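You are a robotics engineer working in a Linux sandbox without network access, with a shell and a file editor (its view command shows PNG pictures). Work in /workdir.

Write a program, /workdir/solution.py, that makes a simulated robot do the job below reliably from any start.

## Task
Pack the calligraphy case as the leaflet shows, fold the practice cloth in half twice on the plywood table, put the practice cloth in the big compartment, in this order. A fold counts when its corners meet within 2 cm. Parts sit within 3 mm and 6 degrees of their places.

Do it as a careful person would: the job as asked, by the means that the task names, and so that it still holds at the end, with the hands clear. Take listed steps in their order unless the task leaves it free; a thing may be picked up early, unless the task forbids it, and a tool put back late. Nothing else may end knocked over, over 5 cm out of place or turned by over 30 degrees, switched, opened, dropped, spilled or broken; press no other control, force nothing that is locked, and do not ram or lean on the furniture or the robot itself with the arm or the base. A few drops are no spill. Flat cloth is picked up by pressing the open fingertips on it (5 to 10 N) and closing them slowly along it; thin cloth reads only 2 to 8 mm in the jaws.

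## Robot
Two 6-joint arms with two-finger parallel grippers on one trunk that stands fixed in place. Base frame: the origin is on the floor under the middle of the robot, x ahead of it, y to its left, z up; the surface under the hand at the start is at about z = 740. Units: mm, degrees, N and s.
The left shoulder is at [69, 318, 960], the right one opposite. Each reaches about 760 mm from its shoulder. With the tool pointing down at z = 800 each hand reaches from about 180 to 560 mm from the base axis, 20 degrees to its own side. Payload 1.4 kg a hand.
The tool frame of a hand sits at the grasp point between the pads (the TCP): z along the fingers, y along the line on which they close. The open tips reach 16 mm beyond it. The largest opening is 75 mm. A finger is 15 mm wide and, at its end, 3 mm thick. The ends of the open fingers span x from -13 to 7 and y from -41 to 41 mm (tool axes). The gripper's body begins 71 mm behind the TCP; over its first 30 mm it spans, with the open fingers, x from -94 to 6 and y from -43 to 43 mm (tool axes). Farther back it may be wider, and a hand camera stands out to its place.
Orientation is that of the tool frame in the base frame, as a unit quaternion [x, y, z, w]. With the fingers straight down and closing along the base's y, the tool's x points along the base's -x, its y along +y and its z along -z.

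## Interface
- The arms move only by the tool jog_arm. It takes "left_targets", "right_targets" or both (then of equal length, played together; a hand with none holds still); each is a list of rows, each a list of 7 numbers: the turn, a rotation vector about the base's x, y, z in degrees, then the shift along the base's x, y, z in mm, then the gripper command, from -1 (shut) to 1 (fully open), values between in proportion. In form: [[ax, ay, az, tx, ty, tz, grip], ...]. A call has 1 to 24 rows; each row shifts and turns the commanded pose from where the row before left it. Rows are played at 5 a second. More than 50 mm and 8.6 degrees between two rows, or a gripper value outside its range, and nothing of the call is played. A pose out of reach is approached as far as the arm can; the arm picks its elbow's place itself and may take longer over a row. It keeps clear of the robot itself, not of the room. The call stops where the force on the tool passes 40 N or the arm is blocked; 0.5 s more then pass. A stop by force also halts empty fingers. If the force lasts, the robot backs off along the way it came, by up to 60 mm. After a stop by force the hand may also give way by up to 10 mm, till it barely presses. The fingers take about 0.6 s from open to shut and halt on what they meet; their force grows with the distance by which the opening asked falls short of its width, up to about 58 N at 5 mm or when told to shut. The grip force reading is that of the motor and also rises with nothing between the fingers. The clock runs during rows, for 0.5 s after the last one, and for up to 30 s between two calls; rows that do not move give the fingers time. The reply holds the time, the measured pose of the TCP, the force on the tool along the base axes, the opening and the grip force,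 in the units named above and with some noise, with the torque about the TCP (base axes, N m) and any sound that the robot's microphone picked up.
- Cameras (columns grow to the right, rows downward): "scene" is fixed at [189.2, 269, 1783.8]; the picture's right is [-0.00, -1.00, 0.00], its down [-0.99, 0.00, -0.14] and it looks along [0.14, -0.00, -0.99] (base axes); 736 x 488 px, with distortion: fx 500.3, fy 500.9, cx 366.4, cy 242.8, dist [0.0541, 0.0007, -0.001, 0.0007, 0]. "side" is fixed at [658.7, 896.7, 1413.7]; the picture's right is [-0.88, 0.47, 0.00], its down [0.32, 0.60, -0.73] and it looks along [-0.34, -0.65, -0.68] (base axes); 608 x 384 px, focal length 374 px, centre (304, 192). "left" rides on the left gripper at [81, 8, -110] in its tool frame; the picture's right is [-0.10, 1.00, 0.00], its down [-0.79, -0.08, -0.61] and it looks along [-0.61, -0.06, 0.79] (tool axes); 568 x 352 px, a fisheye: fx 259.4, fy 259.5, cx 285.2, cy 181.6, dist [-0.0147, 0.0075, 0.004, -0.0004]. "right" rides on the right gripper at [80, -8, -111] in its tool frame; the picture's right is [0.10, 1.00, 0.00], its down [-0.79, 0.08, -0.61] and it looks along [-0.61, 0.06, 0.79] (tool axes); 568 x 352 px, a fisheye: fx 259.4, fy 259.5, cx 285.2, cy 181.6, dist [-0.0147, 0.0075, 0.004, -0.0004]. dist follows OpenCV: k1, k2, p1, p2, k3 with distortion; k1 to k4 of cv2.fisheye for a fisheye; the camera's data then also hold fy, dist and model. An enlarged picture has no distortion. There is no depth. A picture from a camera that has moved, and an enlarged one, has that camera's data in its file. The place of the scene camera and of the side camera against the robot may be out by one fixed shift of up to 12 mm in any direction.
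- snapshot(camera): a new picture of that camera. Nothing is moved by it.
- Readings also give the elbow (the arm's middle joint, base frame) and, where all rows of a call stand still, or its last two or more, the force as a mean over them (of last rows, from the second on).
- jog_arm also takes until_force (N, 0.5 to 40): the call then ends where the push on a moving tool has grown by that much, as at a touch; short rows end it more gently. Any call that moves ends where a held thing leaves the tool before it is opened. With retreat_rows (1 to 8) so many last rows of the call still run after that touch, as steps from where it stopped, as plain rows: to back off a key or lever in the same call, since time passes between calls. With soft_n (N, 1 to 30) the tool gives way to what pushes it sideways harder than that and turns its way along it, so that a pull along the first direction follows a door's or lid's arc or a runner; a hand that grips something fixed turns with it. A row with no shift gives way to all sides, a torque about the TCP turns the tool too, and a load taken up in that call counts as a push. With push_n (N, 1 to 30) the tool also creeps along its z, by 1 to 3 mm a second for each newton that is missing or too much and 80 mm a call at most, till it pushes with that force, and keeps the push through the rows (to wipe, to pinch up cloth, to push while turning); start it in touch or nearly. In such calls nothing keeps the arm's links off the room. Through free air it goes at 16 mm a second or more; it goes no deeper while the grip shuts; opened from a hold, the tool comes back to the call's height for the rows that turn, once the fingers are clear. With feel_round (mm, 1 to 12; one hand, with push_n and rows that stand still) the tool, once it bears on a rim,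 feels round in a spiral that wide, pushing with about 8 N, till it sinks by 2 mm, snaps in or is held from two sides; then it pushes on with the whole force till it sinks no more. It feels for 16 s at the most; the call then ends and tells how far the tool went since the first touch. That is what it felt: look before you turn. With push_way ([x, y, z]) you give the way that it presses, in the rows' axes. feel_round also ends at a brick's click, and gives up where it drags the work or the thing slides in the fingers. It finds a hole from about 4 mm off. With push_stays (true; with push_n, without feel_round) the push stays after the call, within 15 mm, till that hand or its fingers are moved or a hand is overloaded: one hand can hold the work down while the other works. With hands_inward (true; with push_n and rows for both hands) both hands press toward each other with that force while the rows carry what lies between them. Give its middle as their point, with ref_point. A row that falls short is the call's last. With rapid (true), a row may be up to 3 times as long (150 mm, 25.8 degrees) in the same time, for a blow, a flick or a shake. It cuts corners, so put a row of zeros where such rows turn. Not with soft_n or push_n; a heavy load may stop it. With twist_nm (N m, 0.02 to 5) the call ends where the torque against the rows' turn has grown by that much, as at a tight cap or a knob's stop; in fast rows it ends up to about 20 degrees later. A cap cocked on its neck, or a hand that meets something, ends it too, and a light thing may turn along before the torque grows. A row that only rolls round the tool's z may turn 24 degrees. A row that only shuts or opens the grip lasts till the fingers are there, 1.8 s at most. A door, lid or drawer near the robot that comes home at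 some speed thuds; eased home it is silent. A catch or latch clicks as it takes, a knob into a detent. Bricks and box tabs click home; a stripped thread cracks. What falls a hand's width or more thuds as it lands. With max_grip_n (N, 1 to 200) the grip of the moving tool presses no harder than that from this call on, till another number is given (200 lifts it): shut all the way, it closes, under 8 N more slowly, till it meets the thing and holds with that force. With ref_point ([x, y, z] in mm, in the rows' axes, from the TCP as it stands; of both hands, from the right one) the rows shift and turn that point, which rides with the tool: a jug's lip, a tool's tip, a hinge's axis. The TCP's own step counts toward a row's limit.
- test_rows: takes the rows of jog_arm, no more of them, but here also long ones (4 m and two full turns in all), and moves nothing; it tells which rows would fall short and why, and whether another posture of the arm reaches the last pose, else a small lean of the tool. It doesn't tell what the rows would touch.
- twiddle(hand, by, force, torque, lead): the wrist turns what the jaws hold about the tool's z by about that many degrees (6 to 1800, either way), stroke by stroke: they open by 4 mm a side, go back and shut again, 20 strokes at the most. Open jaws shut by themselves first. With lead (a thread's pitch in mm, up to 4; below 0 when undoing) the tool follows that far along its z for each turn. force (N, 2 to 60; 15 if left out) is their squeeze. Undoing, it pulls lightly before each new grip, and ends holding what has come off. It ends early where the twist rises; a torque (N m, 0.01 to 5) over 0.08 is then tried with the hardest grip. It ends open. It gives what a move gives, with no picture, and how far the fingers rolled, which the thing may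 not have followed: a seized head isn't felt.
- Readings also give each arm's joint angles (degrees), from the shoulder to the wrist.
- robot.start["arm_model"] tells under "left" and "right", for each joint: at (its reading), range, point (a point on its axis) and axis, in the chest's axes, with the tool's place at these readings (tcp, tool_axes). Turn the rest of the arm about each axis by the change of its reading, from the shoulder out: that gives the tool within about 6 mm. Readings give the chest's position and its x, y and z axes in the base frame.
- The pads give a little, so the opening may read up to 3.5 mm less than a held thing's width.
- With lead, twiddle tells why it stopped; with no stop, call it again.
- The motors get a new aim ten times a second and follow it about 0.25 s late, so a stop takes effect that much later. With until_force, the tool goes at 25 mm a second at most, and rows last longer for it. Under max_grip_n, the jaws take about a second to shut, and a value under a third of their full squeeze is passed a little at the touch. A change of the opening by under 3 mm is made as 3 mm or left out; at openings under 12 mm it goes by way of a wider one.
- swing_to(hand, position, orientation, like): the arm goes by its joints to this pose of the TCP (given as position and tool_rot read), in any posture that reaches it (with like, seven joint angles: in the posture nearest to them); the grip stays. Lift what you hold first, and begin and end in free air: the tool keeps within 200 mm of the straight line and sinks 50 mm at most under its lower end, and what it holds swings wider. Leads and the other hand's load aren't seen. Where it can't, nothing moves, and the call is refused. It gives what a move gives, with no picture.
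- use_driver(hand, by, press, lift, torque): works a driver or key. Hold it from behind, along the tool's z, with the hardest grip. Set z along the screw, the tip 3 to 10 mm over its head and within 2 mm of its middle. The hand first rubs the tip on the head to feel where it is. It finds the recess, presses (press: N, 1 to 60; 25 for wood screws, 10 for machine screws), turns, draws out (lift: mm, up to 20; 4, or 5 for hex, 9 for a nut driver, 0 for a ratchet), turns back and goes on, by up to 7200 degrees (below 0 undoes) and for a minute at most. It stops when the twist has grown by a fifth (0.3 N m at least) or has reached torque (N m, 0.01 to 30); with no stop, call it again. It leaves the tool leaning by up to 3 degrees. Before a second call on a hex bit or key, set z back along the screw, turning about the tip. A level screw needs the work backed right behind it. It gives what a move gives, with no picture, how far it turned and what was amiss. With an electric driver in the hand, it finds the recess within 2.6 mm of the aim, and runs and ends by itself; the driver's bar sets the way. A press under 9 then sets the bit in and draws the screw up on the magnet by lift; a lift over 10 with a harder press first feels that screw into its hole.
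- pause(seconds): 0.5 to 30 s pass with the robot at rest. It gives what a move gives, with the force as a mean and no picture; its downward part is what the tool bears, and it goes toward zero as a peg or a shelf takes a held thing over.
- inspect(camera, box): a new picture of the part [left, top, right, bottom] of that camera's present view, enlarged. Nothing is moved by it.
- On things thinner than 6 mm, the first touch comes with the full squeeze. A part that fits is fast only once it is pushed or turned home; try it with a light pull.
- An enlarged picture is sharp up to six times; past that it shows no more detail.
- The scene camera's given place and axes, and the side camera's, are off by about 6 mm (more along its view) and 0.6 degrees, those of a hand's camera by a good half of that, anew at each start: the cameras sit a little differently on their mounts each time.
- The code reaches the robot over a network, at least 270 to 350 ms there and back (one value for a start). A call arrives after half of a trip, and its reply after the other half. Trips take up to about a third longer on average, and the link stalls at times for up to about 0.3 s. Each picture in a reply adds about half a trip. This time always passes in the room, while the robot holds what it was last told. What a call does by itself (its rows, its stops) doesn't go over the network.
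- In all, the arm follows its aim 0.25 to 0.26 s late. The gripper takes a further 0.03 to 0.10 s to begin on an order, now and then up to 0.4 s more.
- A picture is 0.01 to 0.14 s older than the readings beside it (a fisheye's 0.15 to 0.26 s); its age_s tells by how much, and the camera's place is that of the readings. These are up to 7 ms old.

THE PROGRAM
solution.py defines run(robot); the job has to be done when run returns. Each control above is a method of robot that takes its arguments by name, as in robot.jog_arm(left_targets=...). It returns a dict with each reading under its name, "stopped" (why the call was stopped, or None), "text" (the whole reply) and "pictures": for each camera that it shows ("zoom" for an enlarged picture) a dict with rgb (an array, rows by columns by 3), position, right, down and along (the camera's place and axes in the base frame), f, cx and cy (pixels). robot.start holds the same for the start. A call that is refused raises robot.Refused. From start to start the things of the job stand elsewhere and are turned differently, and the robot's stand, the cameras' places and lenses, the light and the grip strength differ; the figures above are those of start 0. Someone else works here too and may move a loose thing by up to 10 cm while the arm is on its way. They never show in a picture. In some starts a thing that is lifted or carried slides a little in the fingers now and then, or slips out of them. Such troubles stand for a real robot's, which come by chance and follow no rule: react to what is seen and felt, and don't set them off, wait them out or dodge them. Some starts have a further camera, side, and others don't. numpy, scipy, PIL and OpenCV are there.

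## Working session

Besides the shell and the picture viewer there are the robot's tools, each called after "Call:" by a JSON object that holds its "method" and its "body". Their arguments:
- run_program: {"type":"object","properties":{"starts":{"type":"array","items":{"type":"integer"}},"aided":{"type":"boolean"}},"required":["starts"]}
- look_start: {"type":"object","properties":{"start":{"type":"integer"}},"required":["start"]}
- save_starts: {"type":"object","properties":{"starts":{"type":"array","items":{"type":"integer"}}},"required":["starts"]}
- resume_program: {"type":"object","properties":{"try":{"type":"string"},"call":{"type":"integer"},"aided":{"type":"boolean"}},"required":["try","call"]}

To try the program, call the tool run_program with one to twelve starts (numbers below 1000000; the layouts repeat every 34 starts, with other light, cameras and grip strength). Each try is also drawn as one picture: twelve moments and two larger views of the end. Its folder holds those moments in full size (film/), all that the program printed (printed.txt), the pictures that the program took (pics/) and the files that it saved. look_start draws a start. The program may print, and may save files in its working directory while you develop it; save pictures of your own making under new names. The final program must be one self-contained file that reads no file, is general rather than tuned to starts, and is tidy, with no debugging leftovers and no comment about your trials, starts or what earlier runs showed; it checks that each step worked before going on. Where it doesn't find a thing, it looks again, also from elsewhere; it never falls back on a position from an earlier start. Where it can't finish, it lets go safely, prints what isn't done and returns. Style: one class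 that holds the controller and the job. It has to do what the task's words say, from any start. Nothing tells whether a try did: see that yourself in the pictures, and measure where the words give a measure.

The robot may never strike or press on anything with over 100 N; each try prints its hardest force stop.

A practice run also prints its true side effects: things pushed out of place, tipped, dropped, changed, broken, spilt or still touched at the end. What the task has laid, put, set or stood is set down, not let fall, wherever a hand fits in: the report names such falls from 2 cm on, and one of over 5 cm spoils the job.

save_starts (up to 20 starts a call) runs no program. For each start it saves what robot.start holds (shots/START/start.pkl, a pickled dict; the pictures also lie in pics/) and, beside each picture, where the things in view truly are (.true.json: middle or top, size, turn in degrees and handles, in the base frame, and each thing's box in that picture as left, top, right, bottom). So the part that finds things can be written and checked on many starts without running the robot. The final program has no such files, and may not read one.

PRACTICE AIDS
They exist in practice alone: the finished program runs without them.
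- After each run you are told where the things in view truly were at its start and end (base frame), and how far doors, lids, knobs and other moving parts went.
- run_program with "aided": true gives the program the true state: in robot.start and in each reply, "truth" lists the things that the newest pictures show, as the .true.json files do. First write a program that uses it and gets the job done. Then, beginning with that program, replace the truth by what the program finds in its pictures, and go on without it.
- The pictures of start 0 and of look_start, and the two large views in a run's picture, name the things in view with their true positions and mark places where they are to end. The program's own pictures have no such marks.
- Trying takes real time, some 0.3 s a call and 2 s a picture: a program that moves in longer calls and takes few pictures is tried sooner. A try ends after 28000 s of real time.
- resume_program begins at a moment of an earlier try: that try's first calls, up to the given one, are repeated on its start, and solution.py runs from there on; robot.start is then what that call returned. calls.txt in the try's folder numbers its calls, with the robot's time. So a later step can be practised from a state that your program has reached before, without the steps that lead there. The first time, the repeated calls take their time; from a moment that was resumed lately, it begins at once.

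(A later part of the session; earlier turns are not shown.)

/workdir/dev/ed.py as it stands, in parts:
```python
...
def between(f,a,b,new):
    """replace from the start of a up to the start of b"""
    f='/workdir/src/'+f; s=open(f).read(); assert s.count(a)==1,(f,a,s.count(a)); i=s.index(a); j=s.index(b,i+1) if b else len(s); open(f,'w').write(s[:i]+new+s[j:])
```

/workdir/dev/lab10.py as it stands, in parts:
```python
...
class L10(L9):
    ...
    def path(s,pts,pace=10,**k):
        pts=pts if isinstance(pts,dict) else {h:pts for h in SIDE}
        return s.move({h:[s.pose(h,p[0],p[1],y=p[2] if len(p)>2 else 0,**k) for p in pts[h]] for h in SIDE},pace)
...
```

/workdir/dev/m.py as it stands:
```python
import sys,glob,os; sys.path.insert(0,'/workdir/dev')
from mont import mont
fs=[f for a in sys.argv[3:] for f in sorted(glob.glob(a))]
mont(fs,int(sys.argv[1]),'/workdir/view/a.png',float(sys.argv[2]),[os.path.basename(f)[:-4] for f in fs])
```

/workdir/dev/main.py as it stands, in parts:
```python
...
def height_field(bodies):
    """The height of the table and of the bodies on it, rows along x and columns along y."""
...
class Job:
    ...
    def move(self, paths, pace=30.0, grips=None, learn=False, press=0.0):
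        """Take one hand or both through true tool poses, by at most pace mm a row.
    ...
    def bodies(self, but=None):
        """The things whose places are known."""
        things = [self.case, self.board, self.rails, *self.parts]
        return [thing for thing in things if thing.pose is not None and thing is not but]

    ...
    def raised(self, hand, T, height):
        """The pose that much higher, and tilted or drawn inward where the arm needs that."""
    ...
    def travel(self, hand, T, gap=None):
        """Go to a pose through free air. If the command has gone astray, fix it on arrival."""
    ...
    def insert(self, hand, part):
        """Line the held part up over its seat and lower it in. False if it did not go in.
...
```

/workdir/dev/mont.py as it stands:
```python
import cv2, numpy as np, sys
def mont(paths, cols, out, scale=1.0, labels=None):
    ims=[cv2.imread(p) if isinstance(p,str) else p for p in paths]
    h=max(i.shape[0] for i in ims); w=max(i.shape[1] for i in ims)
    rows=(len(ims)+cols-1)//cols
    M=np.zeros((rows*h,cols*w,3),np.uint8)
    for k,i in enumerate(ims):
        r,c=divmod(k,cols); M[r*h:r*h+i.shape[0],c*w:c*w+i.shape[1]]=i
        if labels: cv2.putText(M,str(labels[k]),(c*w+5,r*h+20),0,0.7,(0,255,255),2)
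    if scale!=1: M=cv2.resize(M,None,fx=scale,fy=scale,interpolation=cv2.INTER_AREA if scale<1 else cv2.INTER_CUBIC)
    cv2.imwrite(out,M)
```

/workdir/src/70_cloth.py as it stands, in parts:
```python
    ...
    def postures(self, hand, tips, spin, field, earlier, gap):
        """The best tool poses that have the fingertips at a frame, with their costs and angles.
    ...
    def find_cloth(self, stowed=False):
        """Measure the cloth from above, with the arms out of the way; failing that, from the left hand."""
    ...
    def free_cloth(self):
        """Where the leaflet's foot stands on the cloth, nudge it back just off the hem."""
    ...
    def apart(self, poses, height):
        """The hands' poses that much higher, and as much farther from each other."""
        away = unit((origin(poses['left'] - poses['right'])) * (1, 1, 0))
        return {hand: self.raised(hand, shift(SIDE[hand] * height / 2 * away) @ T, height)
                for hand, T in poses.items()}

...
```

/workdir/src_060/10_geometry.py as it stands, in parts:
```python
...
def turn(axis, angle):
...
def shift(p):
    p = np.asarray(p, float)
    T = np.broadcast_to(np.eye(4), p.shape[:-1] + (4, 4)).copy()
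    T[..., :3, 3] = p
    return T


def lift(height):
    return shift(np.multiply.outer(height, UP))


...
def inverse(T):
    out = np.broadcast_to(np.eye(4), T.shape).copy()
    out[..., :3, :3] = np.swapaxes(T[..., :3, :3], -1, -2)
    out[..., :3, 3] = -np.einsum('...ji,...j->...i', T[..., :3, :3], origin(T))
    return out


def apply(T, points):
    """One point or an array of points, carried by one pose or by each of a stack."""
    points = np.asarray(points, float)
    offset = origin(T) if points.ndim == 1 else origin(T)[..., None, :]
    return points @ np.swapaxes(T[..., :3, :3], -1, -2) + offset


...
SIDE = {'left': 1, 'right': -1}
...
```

Call:
{"method": "run_program", "body": {"starts": [358,373,366,41,362,349,51,42,77], "aided": true}}

```text
start 358: the program ran to its end; ended at 85 s after 48 calls; force stops 0; side effects: none; picture: runs/061_start358/film.png
truly, at the start (base frame, mm): beige writing brush middle [363.0, 428.0, 764.0], turned -90.0 degrees; brass paperweight middle [262.0, 500.0, 757.0], turned -55.0 degrees; brown writing brush middle [363.0, 388.0, 764.0], turned -90.0 degrees; brass paperweight middle [421.0, 515.0, 755.0], turned 174.0 degrees; ink stone middle [229.0, 269.0, 760.0], turned -145.0 degrees; black ink bottle middle [436.0, 343.0, 782.0], turned -90.0 degrees; stone seal middle [479.0, 240.0, 768.0], turned 138.0 degrees; seal paste pot middle [496.0, 291.0, 760.0], turned -90.0 degrees; ink stone cover middle [363.0, 244.0, 755.0], turned 18.0 degrees; paste pot cover middle [498.0, 367.0, 763.0], turned -90.0 degrees; practice cloth middle [365.0, 70.0, 741.0], its own corners [[190.0, 214.0, 741.0], [188.0, -60.0, 741.0], [531.0, -67.0, 741.0], [533.0, 205.0, 741.0]], 100% lying open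; plywood table top [548.0, 55.0, 740.0], turned 90.0 degrees; big compartment top [348.0, -195.0, 744.0], turned -90.0 degrees; calligraphy parts board middle [363.0, 375.0, 750.0], turned -90.0 degrees; calligraphy case middle [348.0, -290.0, 753.0], turned -90.0 degrees; calligraphy leaflet middle [658.0, -44.0, 873.0], turned -73.0 degrees
truly, at the end (base frame, mm): beige writing brush middle [363.0, 428.0, 764.0], turned -90.0 degrees; brass paperweight middle [262.0, 500.0, 757.0], turned -55.0 degrees; brown writing brush middle [363.0, 388.0, 764.0], turned -90.0 degrees; brass paperweight middle [421.0, 515.0, 755.0], turned 174.0 degrees; ink stone middle [229.0, 269.0, 760.0], turned -145.0 degrees; black ink bottle middle [436.0, 343.0, 782.0], turned -90.0 degrees; stone seal middle [479.0, 240.0, 768.0], turned 138.0 degrees; seal paste pot middle [496.0, 291.0, 760.0], turned -90.0 degrees; ink stone cover middle [363.0, 244.0, 755.0], turned 18.0 degrees; paste pot cover middle [498.0, 367.0, 763.0], turned -90.0 degrees; practice cloth middle [396.0, 79.0, 741.0], its own corners [[222.0, 221.0, 741.0], [219.0, -50.0, 741.0], [561.0, -55.0, 741.0], [562.0, 216.0, 741.0]], 100% lying open; plywood table top [548.0, 55.0, 740.0], turned 90.0 degrees; big compartment top [348.0, -195.0, 744.0], turned -90.0 degrees; blue letter tile middle [388.0, -639.0, 780.0], turned -90.0 degrees; orange letter tile middle [388.0, -681.0, 780.0], turned -90.0 degrees; letter rail middle [321.0, -702.0, 759.0], turned -90.0 degrees
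FAILED RuntimeError('the arms cannot both reach the cloth')

start 373: the program ran to its end; ended at 305 s after 140 calls; force stops 0; side effects: none; picture: runs/061_start373/film.png
truly, at the start (base frame, mm): beige writing brush middle [413.0, 528.0, 764.0], turned -90.0 degrees; brass paperweight middle [265.0, 436.0, 758.0], turned -58.0 degrees; brown writing brush middle [413.0, 488.0, 764.0], turned -90.0 degrees; brass paperweight middle [405.0, 613.0, 749.0], turned 84.0 degrees; ink stone middle [283.0, 341.0, 758.0], turned 12.0 degrees; black ink bottle middle [265.0, 532.0, 782.0], turned -39.0 degrees; stone seal middle [628.0, 529.0, 750.0], turned 137.0 degrees; seal paste pot middle [593.0, 584.0, 756.0], turned 157.0 degrees; ink stone cover middle [408.0, 405.0, 757.0], turned -90.0 degrees; paste pot cover middle [548.0, 467.0, 763.0], turned -90.0 degrees; practice cloth middle [414.0, 169.0, 741.0], its own corners [[240.0, 314.0, 741.0], [237.0, 40.0, 741.0], [581.0, 32.0, 741.0], [583.0, 305.0, 741.0]], 100% lying open; plywood table top [598.0, 155.0, 740.0], turned 90.0 degrees; big compartment top [398.0, -95.0, 744.0], turned -90.0 degrees; calligraphy parts board middle [413.0, 475.0, 750.0], turned -90.0 degrees; calligraphy case middle [398.0, -190.0, 753.0], turned -90.0 degrees
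truly, at the end (base frame, mm): beige writing brush middle [413.0, 528.0, 764.0], turned -90.0 degrees; brass paperweight middle [265.0, 436.0, 758.0], turned -58.0 degrees; brown writing brush middle [413.0, 488.0, 764.0], turned -90.0 degrees; brass paperweight middle [405.0, 613.0, 749.0], turned 84.0 degrees; ink stone middle [285.0, 339.0, 758.0], turned 16.0 degrees; black ink bottle middle [265.0, 532.0, 782.0], turned -39.0 degrees; stone seal middle [628.0, 529.0, 750.0], turned 137.0 degrees; seal paste pot middle [593.0, 584.0, 756.0], turned 157.0 degrees; ink stone cover middle [408.0, 405.0, 757.0], turned -90.0 degrees; paste pot cover middle [548.0, 467.0, 763.0], turned -90.0 degrees; practice cloth middle [408.0, -90.0, 751.0], its own corners [[304.0, -63.0, 745.0], [347.0, -15.0, 745.0], [347.0, -8.0, 770.0], [368.0, -123.0, 755.0]], 30% lying open; big compartment top [398.0, -95.0, 744.0], turned -90.0 degrees; letter rail middle [371.0, -602.0, 759.0], turned -90.0 degrees; blue letter tile middle [438.0, -539.0, 780.0], turned -90.0 degrees; orange letter tile middle [438.0, -581.0, 780.0], turned -90.0 degrees; sign post middle [498.0, -567.0, 810.0], turned -90.0 degrees
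The corners of the cloth do not meet on the table.
The corners of the cloth do not meet in the compartment.

start 366: the program ran to its end; ended at 286 s after 141 calls; force stops 0; side effects: none; picture: runs/061_start366/film.png
truly, at the start (base frame, mm): beige writing brush middle [414.0, 522.0, 764.0], turned -89.0 degrees; brass paperweight middle [375.0, 421.0, 758.0], turned -93.0 degrees; brown writing brush middle [415.0, 482.0, 764.0], turned -89.0 degrees; brass paperweight middle [462.0, 600.0, 755.0], turned -112.0 degrees; ink stone middle [265.0, 350.0, 760.0], turned 177.0 degrees; black ink bottle middle [203.0, 536.0, 756.0], turned -89.0 degrees; stone seal middle [483.0, 394.0, 777.0], turned 126.0 degrees; seal paste pot middle [389.0, 334.0, 756.0], turned -41.0 degrees; ink stone cover middle [590.0, 564.0, 755.0], turned -159.0 degrees; paste pot cover middle [550.0, 462.0, 763.0], turned -89.0 degrees; practice cloth middle [415.0, 169.0, 741.0], its own corners [[240.0, 314.0, 741.0], [238.0, 40.0, 741.0], [581.0, 32.0, 741.0], [583.0, 305.0, 741.0]], 100% lying open; plywood table top [598.0, 155.0, 740.0], turned 90.0 degrees; big compartment top [398.0, -95.0, 744.0], turned -90.0 degrees; calligraphy parts board middle [415.0, 469.0, 750.0], turned -89.0 degrees; calligraphy case middle [398.0, -190.0, 753.0], turned -90.0 degrees
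truly, at the end (base frame, mm): beige writing brush middle [414.0, 522.0, 764.0], turned -89.0 degrees; brass paperweight middle [375.0, 421.0, 758.0], turned -93.0 degrees; brown writing brush middle [415.0, 482.0, 764.0], turned -89.0 degrees; brass paperweight middle [462.0, 600.0, 755.0], turned -112.0 degrees; ink stone middle [265.0, 350.0, 760.0], turned 177.0 degrees; black ink bottle middle [203.0, 536.0, 756.0], turned -89.0 degrees; stone seal middle [483.0, 394.0, 777.0], turned 126.0 degrees; seal paste pot middle [393.0, 333.0, 756.0], turned -32.0 degrees; ink stone cover middle [590.0, 564.0, 755.0], turned -160.0 degrees; paste pot cover middle [550.0, 462.0, 763.0], turned -89.0 degrees; practice cloth middle [392.0, -94.0, 749.0], its own corners [[300.0, -35.0, 747.0], [313.0, -35.0, 745.0], [316.0, -34.0, 746.0], [312.0, -32.0, 747.0]], 27% lying open; plywood table top [598.0, 155.0, 740.0], turned 90.0 degrees; big compartment top [398.0, -95.0, 744.0], turned -90.0 degrees; letter rail middle [371.0, -602.0, 759.0], turned -90.0 degrees; blue letter tile middle [438.0, -539.0, 780.0], turned -90.0 degrees; orange letter tile middle [438.0, -581.0, 780.0], turned -90.0 degrees

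start 41: the program ran to its end; ended at 279 s after 127 calls; force stops 0; side effects: none; picture: runs/061_start41/film.png
truly, at the start (base frame, mm): beige writing brush middle [363.0, 628.0, 764.0], turned -90.0 degrees; brass paperweight middle [305.0, 709.0, 755.0], turned -52.0 degrees; brown writing brush middle [363.0, 588.0, 764.0], turned -90.0 degrees; brass paperweight middle [456.0, 691.0, 758.0], turned 75.0 degrees; ink stone middle [218.0, 499.0, 760.0], turned -15.0 degrees; black ink bottle middle [436.0, 543.0, 782.0], turned -90.0 degrees; stone seal middle [288.0, 439.0, 768.0], turned -169.0 degrees; seal paste pot middle [496.0, 491.0, 760.0], turned -90.0 degrees; ink stone cover middle [358.0, 505.0, 757.0], turned -90.0 degrees; paste pot cover middle [498.0, 567.0, 763.0], turned -90.0 degrees; practice cloth middle [365.0, 269.0, 741.0], its own corners [[190.0, 412.0, 741.0], [190.0, 139.0, 741.0], [531.0, 132.0, 744.0], [533.0, 405.0, 741.0]], 100% lying open; plywood table top [548.0, 255.0, 740.0], turned 90.0 degrees; big compartment top [348.0, 5.0, 744.0], turned -90.0 degrees; calligraphy case middle [348.0, -90.0, 753.0], turned -90.0 degrees; calligraphy parts board middle [363.0, 575.0, 750.0], turned -90.0 degrees; calligraphy leaflet middle [622.0, 135.0, 873.0], turned -100.0 degrees
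truly, at the end (base frame, mm): beige writing brush middle [363.0, 628.0, 764.0], turned -90.0 degrees; brass paperweight middle [305.0, 709.0, 755.0], turned -52.0 degrees; brown writing brush middle [363.0, 588.0, 764.0], turned -90.0 degrees; brass paperweight middle [456.0, 691.0, 758.0], turned 75.0 degrees; ink stone middle [218.0, 499.0, 760.0], turned -15.0 degrees; black ink bottle middle [436.0, 543.0, 782.0], turned -90.0 degrees; stone seal middle [288.0, 439.0, 768.0], turned -169.0 degrees; seal paste pot middle [496.0, 491.0, 760.0], turned -90.0 degrees; ink stone cover middle [358.0, 505.0, 757.0], turned -90.0 degrees; paste pot cover middle [498.0, 567.0, 763.0], turned -90.0 degrees; practice cloth middle [348.0, 6.0, 749.0], its own corners [[257.0, 68.0, 749.0], [269.0, 67.0, 745.0], [268.0, 69.0, 747.0], [271.0, 74.0, 748.0]], 28% lying open; plywood table top [548.0, 255.0, 740.0], turned 90.0 degrees; big compartment top [348.0, 5.0, 744.0], turned -90.0 degrees; letter rail middle [321.0, -502.0, 759.0], turned -90.0 degrees; red letter tile middle [388.0, -523.0, 780.0], turned -90.0 degrees; orange letter tile middle [388.0, -481.0, 780.0], turned -90.0 degrees

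start 362: the program ran to its end; ended at 249 s after 118 calls; force stops 0; side effects: none; picture: runs/061_start362/film.png
truly, at the start (base frame, mm): beige writing brush middle [363.0, 578.0, 764.0], turned -90.0 degrees; brass paperweight middle [222.0, 593.0, 758.0], turned 173.0 degrees; brown writing brush middle [363.0, 538.0, 764.0], turned -90.0 degrees; brass paperweight middle [359.0, 638.0, 758.0], turned 101.0 degrees; ink stone middle [246.0, 383.0, 756.0], turned -94.0 degrees; black ink bottle middle [436.0, 493.0, 782.0], turned -90.0 degrees; stone seal middle [262.0, 448.0, 777.0], turned -174.0 degrees; seal paste pot middle [496.0, 441.0, 760.0], turned -90.0 degrees; ink stone cover middle [358.0, 455.0, 757.0], turned -90.0 degrees; paste pot cover middle [498.0, 517.0, 763.0], turned -90.0 degrees; practice cloth middle [364.0, 219.0, 741.0], its own corners [[190.0, 363.0, 741.0], [187.0, 90.0, 741.0], [530.0, 82.0, 741.0], [533.0, 355.0, 741.0]], 100% lying open; plywood table top [548.0, 205.0, 740.0], turned 90.0 degrees; big compartment top [348.0, -45.0, 744.0], turned -90.0 degrees; calligraphy case middle [348.0, -140.0, 753.0], turned -90.0 degrees; calligraphy parts board middle [363.0, 525.0, 750.0], turned -90.0 degrees; calligraphy leaflet middle [671.0, 77.0, 873.0], turned -98.0 degrees
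truly, at the end (base frame, mm): beige writing brush middle [363.0, 578.0, 764.0], turned -90.0 degrees; brass paperweight middle [222.0, 593.0, 758.0], turned 173.0 degrees; brown writing brush middle [363.0, 538.0, 764.0], turned -90.0 degrees; brass paperweight middle [359.0, 638.0, 758.0], turned 101.0 degrees; ink stone middle [246.0, 383.0, 756.0], turned -94.0 degrees; black ink bottle middle [436.0, 493.0, 782.0], turned -90.0 degrees; stone seal middle [262.0, 448.0, 777.0], turned -177.0 degrees; seal paste pot middle [496.0, 441.0, 760.0], turned -90.0 degrees; ink stone cover middle [358.0, 455.0, 757.0], turned -90.0 degrees; paste pot cover middle [498.0, 517.0, 763.0], turned -90.0 degrees; practice cloth middle [347.0, -40.0, 749.0], its own corners [[259.0, 25.0, 749.0], [269.0, 23.0, 745.0], [267.0, 25.0, 747.0], [270.0, 28.0, 748.0]], 27% lying open; plywood table top [548.0, 205.0, 740.0], turned 90.0 degrees; big compartment top [348.0, -45.0, 744.0], turned -90.0 degrees; letter rail middle [321.0, -552.0, 759.0], turned -90.0 degrees; orange letter tile middle [388.0, -531.0, 780.0], turned -90.0 degrees; blue letter tile middle [388.0, -489.0, 780.0], turned -90.0 degrees

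start 349: the program ran to its end; ended at 256 s after 117 calls; force stops 0; side effects: none; picture: runs/061_start349/film.png
truly, at the start (base frame, mm): beige writing brush middle [363.0, 428.0, 764.0], turned -90.0 degrees; brass paperweight middle [225.0, 402.0, 758.0], turned -7.0 degrees; brown writing brush middle [363.0, 388.0, 764.0], turned -90.0 degrees; brass paperweight middle [457.0, 497.0, 758.0], turned -165.0 degrees; ink stone middle [220.0, 279.0, 760.0], turned 148.0 degrees; black ink bottle middle [436.0, 343.0, 782.0], turned -90.0 degrees; stone seal middle [519.0, 240.0, 768.0], turned -171.0 degrees; seal paste pot middle [539.0, 435.0, 757.0], turned -144.0 degrees; ink stone cover middle [358.0, 305.0, 757.0], turned -90.0 degrees; paste pot cover middle [339.0, 525.0, 754.0], turned 172.0 degrees; practice cloth middle [364.0, 69.0, 741.0], its own corners [[190.0, 214.0, 741.0], [187.0, -60.0, 741.0], [530.0, -68.0, 741.0], [533.0, 205.0, 741.0]], 100% lying open; plywood table top [548.0, 55.0, 740.0], turned 90.0 degrees; big compartment top [348.0, -195.0, 744.0], turned -90.0 degrees; calligraphy parts board middle [363.0, 375.0, 750.0], turned -90.0 degrees; calligraphy leaflet middle [658.0, 52.0, 873.0], turned -88.0 degrees; calligraphy case middle [348.0, -290.0, 753.0], turned -90.0 degrees
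truly, at the end (base frame, mm): beige writing brush middle [363.0, 428.0, 764.0], turned -90.0 degrees; brass paperweight middle [225.0, 402.0, 758.0], turned -7.0 degrees; brown writing brush middle [363.0, 388.0, 764.0], turned -90.0 degrees; brass paperweight middle [457.0, 497.0, 758.0], turned -165.0 degrees; ink stone middle [220.0, 279.0, 760.0], turned 148.0 degrees; black ink bottle middle [436.0, 343.0, 782.0], turned -90.0 degrees; stone seal middle [519.0, 240.0, 768.0], turned -171.0 degrees; seal paste pot middle [539.0, 435.0, 757.0], turned -144.0 degrees; ink stone cover middle [358.0, 305.0, 757.0], turned -90.0 degrees; paste pot cover middle [339.0, 525.0, 754.0], turned 172.0 degrees; practice cloth middle [341.0, -193.0, 749.0], its own corners [[247.0, -134.0, 749.0], [263.0, -132.0, 745.0], [263.0, -128.0, 747.0], [258.0, -129.0, 748.0]], 29% lying open; plywood table top [548.0, 55.0, 740.0], turned 90.0 degrees; big compartment top [348.0, -195.0, 744.0], turned -90.0 degrees; blue letter tile middle [388.0, -639.0, 780.0], turned -90.0 degrees; letter rail middle [321.0, -702.0, 759.0], turned -90.0 degrees; orange letter tile middle [388.0, -681.0, 780.0], turned -90.0 degrees

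start 51: the program ran to its end; ended at 260 s after 116 calls; force stops 0; side effects: none; picture: runs/061_start51/film.png
truly, at the start (base frame, mm): beige writing brush middle [363.0, 478.0, 764.0], turned -90.0 degrees; brass paperweight middle [217.0, 557.0, 756.0], turned 1.0 degrees; brown writing brush middle [363.0, 438.0, 764.0], turned -90.0 degrees; brass paperweight middle [444.0, 543.0, 758.0], turned -52.0 degrees; ink stone middle [251.0, 355.0, 760.0], turned -90.0 degrees; black ink bottle middle [436.0, 393.0, 782.0], turned -90.0 degrees; stone seal middle [583.0, 363.0, 750.0], turned -168.0 degrees; seal paste pot middle [505.0, 297.0, 758.0], turned 97.0 degrees; ink stone cover middle [358.0, 355.0, 757.0], turned -90.0 degrees; paste pot cover middle [498.0, 417.0, 763.0], turned -90.0 degrees; practice cloth middle [364.0, 119.0, 741.0], its own corners [[190.0, 264.0, 741.0], [187.0, -10.0, 741.0], [530.0, -18.0, 741.0], [533.0, 255.0, 741.0]], 100% lying open; plywood table top [548.0, 105.0, 740.0], turned 90.0 degrees; big compartment top [348.0, -145.0, 744.0], turned -90.0 degrees; calligraphy parts board middle [363.0, 425.0, 750.0], turned -90.0 degrees; calligraphy case middle [348.0, -240.0, 753.0], turned -90.0 degrees; calligraphy leaflet middle [648.0, 43.0, 873.0], turned -94.0 degrees
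truly, at the end (base frame, mm): beige writing brush middle [363.0, 478.0, 764.0], turned -90.0 degrees; brass paperweight middle [217.0, 557.0, 756.0], turned 1.0 degrees; brown writing brush middle [363.0, 438.0, 764.0], turned -90.0 degrees; brass paperweight middle [444.0, 543.0, 758.0], turned -52.0 degrees; ink stone middle [251.0, 355.0, 760.0], turned -90.0 degrees; black ink bottle middle [436.0, 393.0, 782.0], turned -90.0 degrees; stone seal middle [583.0, 363.0, 750.0], turned -168.0 degrees; seal paste pot middle [505.0, 297.0, 758.0], turned 97.0 degrees; ink stone cover middle [358.0, 355.0, 757.0], turned -90.0 degrees; paste pot cover middle [498.0, 417.0, 763.0], turned -90.0 degrees; practice cloth middle [345.0, -144.0, 749.0], its own corners [[252.0, -82.0, 749.0], [264.0, -85.0, 745.0], [264.0, -81.0, 747.0], [266.0, -75.0, 748.0]], 27% lying open; plywood table top [548.0, 105.0, 740.0], turned 90.0 degrees; big compartment top [348.0, -145.0, 744.0], turned -90.0 degrees; blue letter tile middle [388.0, -589.0, 780.0], turned -90.0 degrees; letter rail middle [321.0, -652.0, 759.0], turned -90.0 degrees; orange letter tile middle [388.0, -631.0, 780.0], turned -90.0 degrees

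start 42: the program ran to its end; ended at 267 s after 121 calls; force stops 0; side effects: none; picture: runs/061_start42/film.png
truly, at the start (base frame, mm): beige writing brush middle [416.0, 511.0, 764.0], turned -91.0 degrees; brass paperweight middle [309.0, 628.0, 749.0], turned -150.0 degrees; brown writing brush middle [415.0, 471.0, 764.0], turned -91.0 degrees; brass paperweight middle [468.0, 607.0, 748.0], turned 84.0 degrees; ink stone middle [241.0, 368.0, 758.0], turned 178.0 degrees; black ink bottle middle [488.0, 426.0, 782.0], turned -90.0 degrees; stone seal middle [301.0, 382.0, 777.0], turned 105.0 degrees; seal paste pot middle [561.0, 360.0, 760.0], turned -113.0 degrees; ink stone cover middle [410.0, 388.0, 757.0], turned -90.0 degrees; paste pot cover middle [257.0, 462.0, 763.0], turned -46.0 degrees; practice cloth middle [414.0, 169.0, 741.0], its own corners [[240.0, 314.0, 741.0], [237.0, 40.0, 741.0], [580.0, 32.0, 741.0], [583.0, 305.0, 741.0]], 100% lying open; plywood table top [598.0, 155.0, 740.0], turned 90.0 degrees; big compartment top [398.0, -95.0, 744.0], turned -90.0 degrees; calligraphy parts board middle [415.0, 458.0, 750.0], turned -90.0 degrees; calligraphy case middle [398.0, -190.0, 753.0], turned -90.0 degrees
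truly, at the end (base frame, mm): beige writing brush middle [416.0, 511.0, 764.0], turned -91.0 degrees; brass paperweight middle [309.0, 628.0, 749.0], turned -150.0 degrees; brown writing brush middle [415.0, 471.0, 764.0], turned -91.0 degrees; brass paperweight middle [468.0, 607.0, 748.0], turned 84.0 degrees; ink stone middle [240.0, 369.0, 758.0], turned 178.0 degrees; black ink bottle middle [488.0, 426.0, 782.0], turned -90.0 degrees; stone seal middle [286.0, 373.0, 772.0], turned 98.0 degrees; seal paste pot middle [561.0, 360.0, 760.0], turned -113.0 degrees; ink stone cover middle [410.0, 388.0, 757.0], turned -90.0 degrees; paste pot cover middle [257.0, 462.0, 763.0], turned -46.0 degrees; practice cloth middle [389.0, -91.0, 749.0], its own corners [[296.0, -31.0, 749.0], [310.0, -31.0, 745.0], [309.0, -30.0, 747.0], [307.0, -28.0, 748.0]], 28% lying open; plywood table top [598.0, 155.0, 740.0], turned 90.0 degrees; big compartment top [398.0, -95.0, 744.0], turned -90.0 degrees; letter rail middle [371.0, -602.0, 759.0], turned -90.0 degrees; blue letter tile middle [438.0, -539.0, 780.0], turned -90.0 degrees; orange letter tile middle [438.0, -581.0, 780.0], turned -90.0 degrees

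start 77: the program ran to its end; ended at 285 s after 131 calls; force stops 0; side effects: none; picture: runs/061_start77/film.png
truly, at the start (base frame, mm): beige writing brush middle [363.0, 428.0, 764.0], turned -90.0 degrees; brass paperweight middle [225.0, 402.0, 758.0], turned -7.0 degrees; brown writing brush middle [363.0, 388.0, 764.0], turned -90.0 degrees; brass paperweight middle [457.0, 497.0, 758.0], turned -165.0 degrees; ink stone middle [220.0, 279.0, 760.0], turned 148.0 degrees; black ink bottle middle [436.0, 343.0, 782.0], turned -90.0 degrees; stone seal middle [519.0, 240.0, 768.0], turned -171.0 degrees; seal paste pot middle [539.0, 435.0, 757.0], turned -144.0 degrees; ink stone cover middle [358.0, 305.0, 757.0], turned -90.0 degrees; paste pot cover middle [339.0, 525.0, 754.0], turned 172.0 degrees; practice cloth middle [364.0, 69.0, 741.0], its own corners [[190.0, 214.0, 741.0], [187.0, -60.0, 741.0], [530.0, -68.0, 741.0], [533.0, 205.0, 741.0]], 100% lying open; plywood table top [548.0, 55.0, 740.0], turned 90.0 degrees; big compartment top [348.0, -195.0, 744.0], turned -90.0 degrees; calligraphy parts board middle [363.0, 375.0, 750.0], turned -90.0 degrees; calligraphy leaflet middle [658.0, 52.0, 873.0], turned -88.0 degrees; calligraphy case middle [348.0, -290.0, 753.0], turned -90.0 degrees
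truly, at the end (base frame, mm): beige writing brush middle [363.0, 428.0, 764.0], turned -90.0 degrees; brass paperweight middle [225.0, 402.0, 758.0], turned -7.0 degrees; brown writing brush middle [363.0, 388.0, 764.0], turned -90.0 degrees; brass paperweight middle [457.0, 497.0, 758.0], turned -165.0 degrees; ink stone middle [220.0, 279.0, 760.0], turned 148.0 degrees; black ink bottle middle [436.0, 343.0, 782.0], turned -90.0 degrees; stone seal middle [519.0, 240.0, 768.0], turned -171.0 degrees; seal paste pot middle [539.0, 435.0, 757.0], turned -144.0 degrees; ink stone cover middle [358.0, 305.0, 757.0], turned -90.0 degrees; paste pot cover middle [339.0, 525.0, 754.0], turned 172.0 degrees; practice cloth middle [348.0, -192.0, 749.0], its own corners [[258.0, -126.0, 749.0], [274.0, -126.0, 745.0], [276.0, -122.0, 746.0], [271.0, -122.0, 748.0]], 27% lying open; plywood table top [548.0, 55.0, 740.0], turned 90.0 degrees; big compartment top [348.0, -195.0, 744.0], turned -90.0 degrees; blue letter tile middle [388.0, -639.0, 780.0], turned -90.0 degrees; letter rail middle [321.0, -702.0, 759.0], turned -90.0 degrees; orange letter tile middle [388.0, -681.0, 780.0], turned -90.0 degrees
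```

```bash
cd /workdir; for d in runs/061_start*; do echo ${d#*start} $(grep -E '## (C|f1|sc|P|smooth|free|leaflet)' $d/log.txt | sed -E 's/.*## //' | tr '\n' '|'); done; cat view/t22.txt | cut -c1-260; python dev/m.py 4 0.55 'runs/061_start358/x*_cloth.png' 'runs/061_start373/x*_cloth.png' 'runs/061_start366/x*_cloth.png'
```

```text
349 C [352,279] [359,84] -1 |free 0 ? ?|P 2 x-1.5g23 x1.0g20 True|f1 [2,5] [0,5]|C [185,138] [368,11] -8 [[5,-4],[-5,-2],[-5,3]]s13|leaflet ?|C [183,134] [376,146] -10 [[8,0],[-6,-2],[-5,3]]s14|sc True 3.4 [[9,1],[-5,-2],[-5,2]]s15|C [179,137] [339,-181] 1 [[11,5],[-5,-1],[-5,3]]s17|
358 C [345,281] [359,74] -1 |C [344,277] [390,84] -1 |free 10 ? ?|leaflet',s.lf())|
362 C [352,279] [361,211] -1 |free 0 ? ?|P 2 x-1.5g22 x1.5g20 True|f1 [6,1] [-2,1]|C [181,136] [409,143] -6 [[3,-7],[4,0],[2,2]]s10|leaflet ?|C [177,137] [405,262] -2 [[6,-5],[5,0],[2,1]]s9|sc True 2.9 [[8,-3],[4,1],[2,2]]s9|C [173,139] [350,-55] 0 [[11,3],[3,3],[1,5]]s11|
366 C [344,278] [415,172] -1 |C [344,276] [450,186] -1 |free 9 ? ?|P 4 x-0.5g22 x3.0g22 True|f1 [9,11] [2,-2]|C [179,144] [403,82] -10 [[4,-9],[-4,4],[-2,3]]s15|leaflet ?|C [174,138] [402,232] 1 [[5,-8],[-4,3],[-3,2]]s14|sc True 3.6 [[10,0],[-3,4],[-2,3]]s14|C [178,136] [397,-93] 1 [[12,3],[-4,2],[-1,3]]s16|
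373 C [348,279] [417,174] -2 |C [354,270] [439,180] 1 |free 9 ? ?|P 2 x1.0g24 x1.5g22 True|f1 [5,27] [4,11]|C [196,186] [400,105] -14 [[38,-79],[5,-130],[10,-117]]s130|leaflet ?|C [152,188] [409,219] -52 [[-6,-84],[-76,-102],[-67,-88]]s128|C [199,154] [393,225] -3 [[71,-50],[27,-126],[22,-110]]s129|sc True 3.4 [[70,-55],[29,-125],[24,-109]]s129|C [196,160] [417,-78] 0 [[64,-60],[21,-115],[21,-108]]s118|
41 C [353,279] [369,270] -1 |C [352,279] [382,262] 1 |free 7 ? ?|P 2 x-1.5g22 x1.5g21 True|f1 [7,2] [-1,1]|C [175,136] [400,194] -6 [[5,-6],[4,5],[4,7]]s14|leaflet ?|C [177,139] [393,315] -3 [[6,-5],[3,5],[2,6]]s12|sc True 3.3 [[12,2],[3,5],[2,7]]s12|C [178,143] [353,0] 0 [[14,6],[3,5],[2,7]]s15|
42 C [352,280] [421,176] -1 |free 0 ? ?|P 2 x-0.5g22 x1.5g22 True|f1 [6,1] [-1,1]|C [184,134] [405,101] -7 [[7,-2],[-1,2],[-1,3]]s11|leaflet ?|C [178,137] [409,224] -2 [[7,-1],[-2,2],[-2,2]]s11|sc True 4.3 [[9,1],[-2,2],[-3,3]]s13|C [179,140] [401,-92] 2 [[11,3],[-2,2],[-3,3]]s15|
51 C [352,279] [370,117] -1 |free 0 ? ?|P 2 x-2.0g22 x2.0g21 True|f1 [3,4] [0,5]|C [180,138] [371,41] -8 [[5,-5],[4,7],[4,11]]s17|leaflet ?|C [174,136] [372,170] -2 [[7,-1],[3,7],[3,11]]s13|sc True 3.1 [[11,4],[3,7],[3,11]]s12|C [176,140] [353,-149] 0 [[14,7],[2,6],[2,10]]s16|
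77 C [352,280] [363,70] -1 |free 0 ? ?|P 2 x-1.0g23 x1.5g21 True|f1 [2,6] [3,5]|C [180,138] [368,14] -11 [[2,-7],[-5,-2],[-2,3]]s11|leaflet ?|C [184,138] [378,129] -17 [[13,2],[-6,-1],[-2,3]]s19|C [184,138] [368,127] -3 [[12,6],[-6,-2],[-3,3]]s20|sc True 2.9 [[13,5],[-5,-2],[-2,4]]s19|C [180,138] [350,-193] -1 [[13,4],[-5,0],[-3,4]]s19|
0 l38>52C[160] r45>45C[64] r0>0[10]
1 r24>15[21]
2 ASKEW(paperweight [15, 0, 4, 1, 4, -4] span 20)l18>7C[66] r0>0[10]
3 ASKEW(paperweight [0, 0, 0, -1, 0, -8] span 16)l15>15C[61] r0>0[10]
4 
5 l45>45C[64] r0>0[10]
6 
7 
8 l0>0C[211] r45>45C[152] l45>45C[64] r0>0[10]
9 
10 l38>38C[45] r0>0[0]
11 
12 ASKEW(paperweight [-16, 0, 0, 0, -4, -4] span 19)l16>0C[62] r0>0[10]
13 l45>45C[133] r37>53C[55] r0>0[0]
14 
15 ASKEW(seal [-32, 4, -10, -5, -6, -2] span 33)l47>45C[118] r0>0[0]
16 l46>40C[141] r2>23[25] | l8>8B[111] l37>53C[55] r0>0[0]
17 l8>8B[111] l37>53C[55] r0>0[0]
18 
19 
20 ASKEW(ink stone [10, 2, -7, -2, -1, 4] span 63)l17>15C[69] r0>0[10]
21 ASKEW(stone cover [-25, -3, -6, 5, -5, 5] span 62)l38>38C[110] r0>0[21]
22 
23 
24 
25 
26 RAKE(stone cover left [ 34. -29.   0.] tilt 18) RAKE(stone cover left [  8. -44.   0.] tilt 24) RAKE(stone cover left [ -8. -44.   0.] tilt 18) ASKEW(stone cover [12, -1, -5, 3, 2, -4] span 57)l31>30C[84] r0>0[21] | l30>60C[85] r0>0[0]
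27 
28 l45>45C[74] r0>0[0]
29 
30 
31 ASKEW(paste pot [-6, 0, 5, -2, -2, -3] span 47)l38>53C[82] r0>0[10] | ASKEW(stone cover [-12, -1, 5, 3, -2, -4] span 57)l31>30C[78] r0>0[21] | ASKEW(ink bottle [12, 1, 3, -2, 3, -2] span 35)l38>38C[143] r37>53C[55] r0>0[0]
32 l45>45C[74] r0>0[0]
33 l33>45C[57] r0>0[10] | l45>45C[74] r0>0[0]
```

View /workdir/view/a.png

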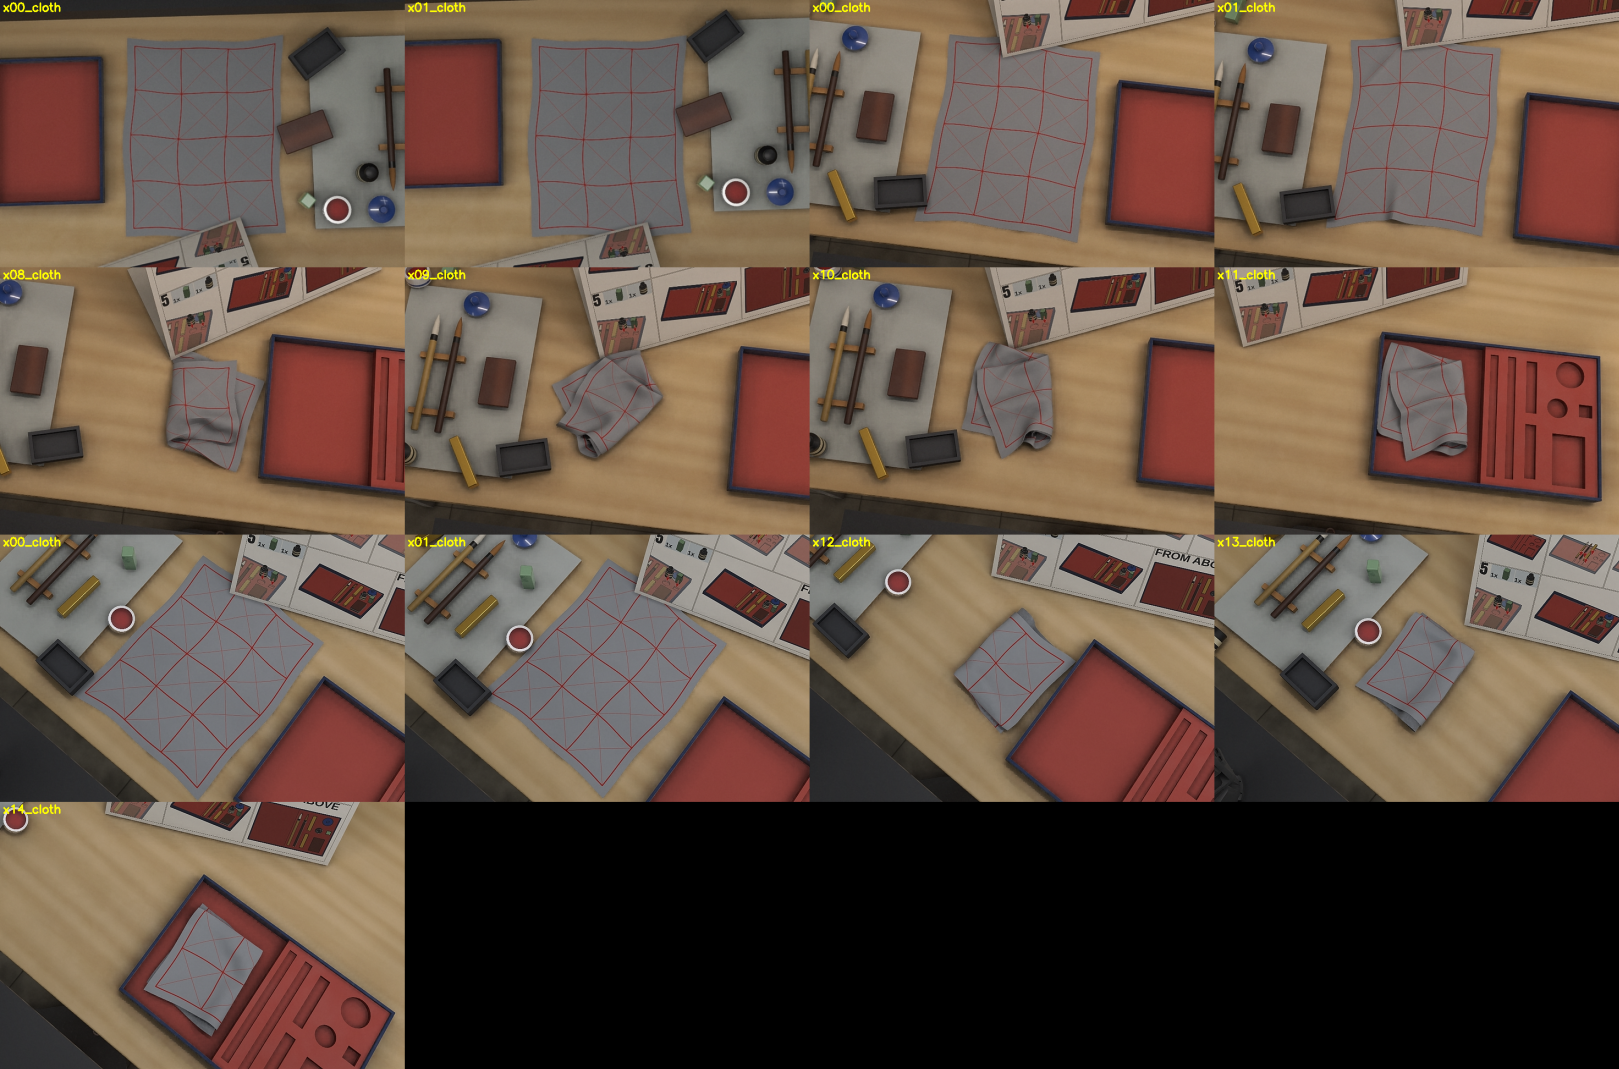

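```bash
cd /workdir; cat > /tmp/e2.py <<'E'
import sys; sys.path.insert(0,'/workdir/dev')
from ed import *
between('70_cloth.py','    def free_cloth(self):','    def apart(self','''    def free_cloth(self):
        """Where the leaflet stands on the cloth, pin that with one finger and nudge it off with the other."""
        for _ in range(2):
            hem = np.linspace((1, -1), (1, 1), 60) * (self.cloth.size / 2 - (0, 25))
            hem = apply(inverse(self.leaflet.pose) @ self.cloth.frame, np.c_[hem, np.zeros(60)])
            depth, place, _ = max(hem[np.abs(hem[:, Y]) < 212], key=tuple, default=np.zeros(3))
            if depth < 6:
                return
            gaps = np.linspace(6, min(30 + 1.3 * depth, 75), 12)
            pin = self.leaflet.pose @ shift((-18, np.clip(place, -180, 180), 1)) @ turn(Y, -15)
            field, ways = height_field(self.bodies()), []
            for hand, spin in product(SIDE, (90, -90)):
                options = self.postures(hand, pin @ shift((gaps[-1] / 2 + 3, 0, 0)), spin, field, (), gaps[-1])
                ways += [(cost, hand, T) for cost, T in zip(options.costs, options.poses)]
            if not ways:
                return
            _, hand, end = min(ways, key=lambda way: way[0])
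            start, *spreading = shift(np.outer((gaps - gaps[-1]) / 2, pin[:3, X])) @ end
            self.travel(hand, self.raised(hand, start, 50), gaps[0])
            self.move({hand: lift([20, 8]) @ start}, 8, learn=True)
            self.move({hand: start}, 3, press=5)
            self.move({hand: spreading}, grips={hand: gaps / 37.5 - 1}, press=5)
            self.move({hand: [self.raised(hand, end, height) for height in (15, 60)]}, 10)
            self.find_cloth()

''')
E
python /tmp/e2.py; sed -n 1,30p src/10_geometry.py
```

```text
"""Pack the calligraphy case, fold the practice cloth twice and lay it in the big compartment.

The scene camera defines the world, with the table top at z = TABLE. Each arm is calibrated
against that world from what its own camera sees, and stays so through a Kalman filter. Things are
measured by fitting the edges of their solid models to the pictures. The left hand brings each part
to the big compartment, where the right hand takes it over and seats it. Both hands fold the cloth.

Units are mm, degrees and N. Poses are 4 x 4 matrices; most helpers also take stacks of them.
"""
from functools import partial
from types import SimpleNamespace as Record

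import cv2
import numpy as np
from scipy.ndimage import gaussian_filter1d
from scipy.spatial import ConvexHull
from scipy.spatial.transform import Rotation

cv2.setNumThreads(1)

X, Y, Z = 0, 1, 2
TABLE = 740.0
UP = np.array([0.0, 0.0, 1.0])


# ---------------------------------------------------------------------------------------- geometry

def norm(v):
    return np.linalg.norm(v, axis=-1)
```

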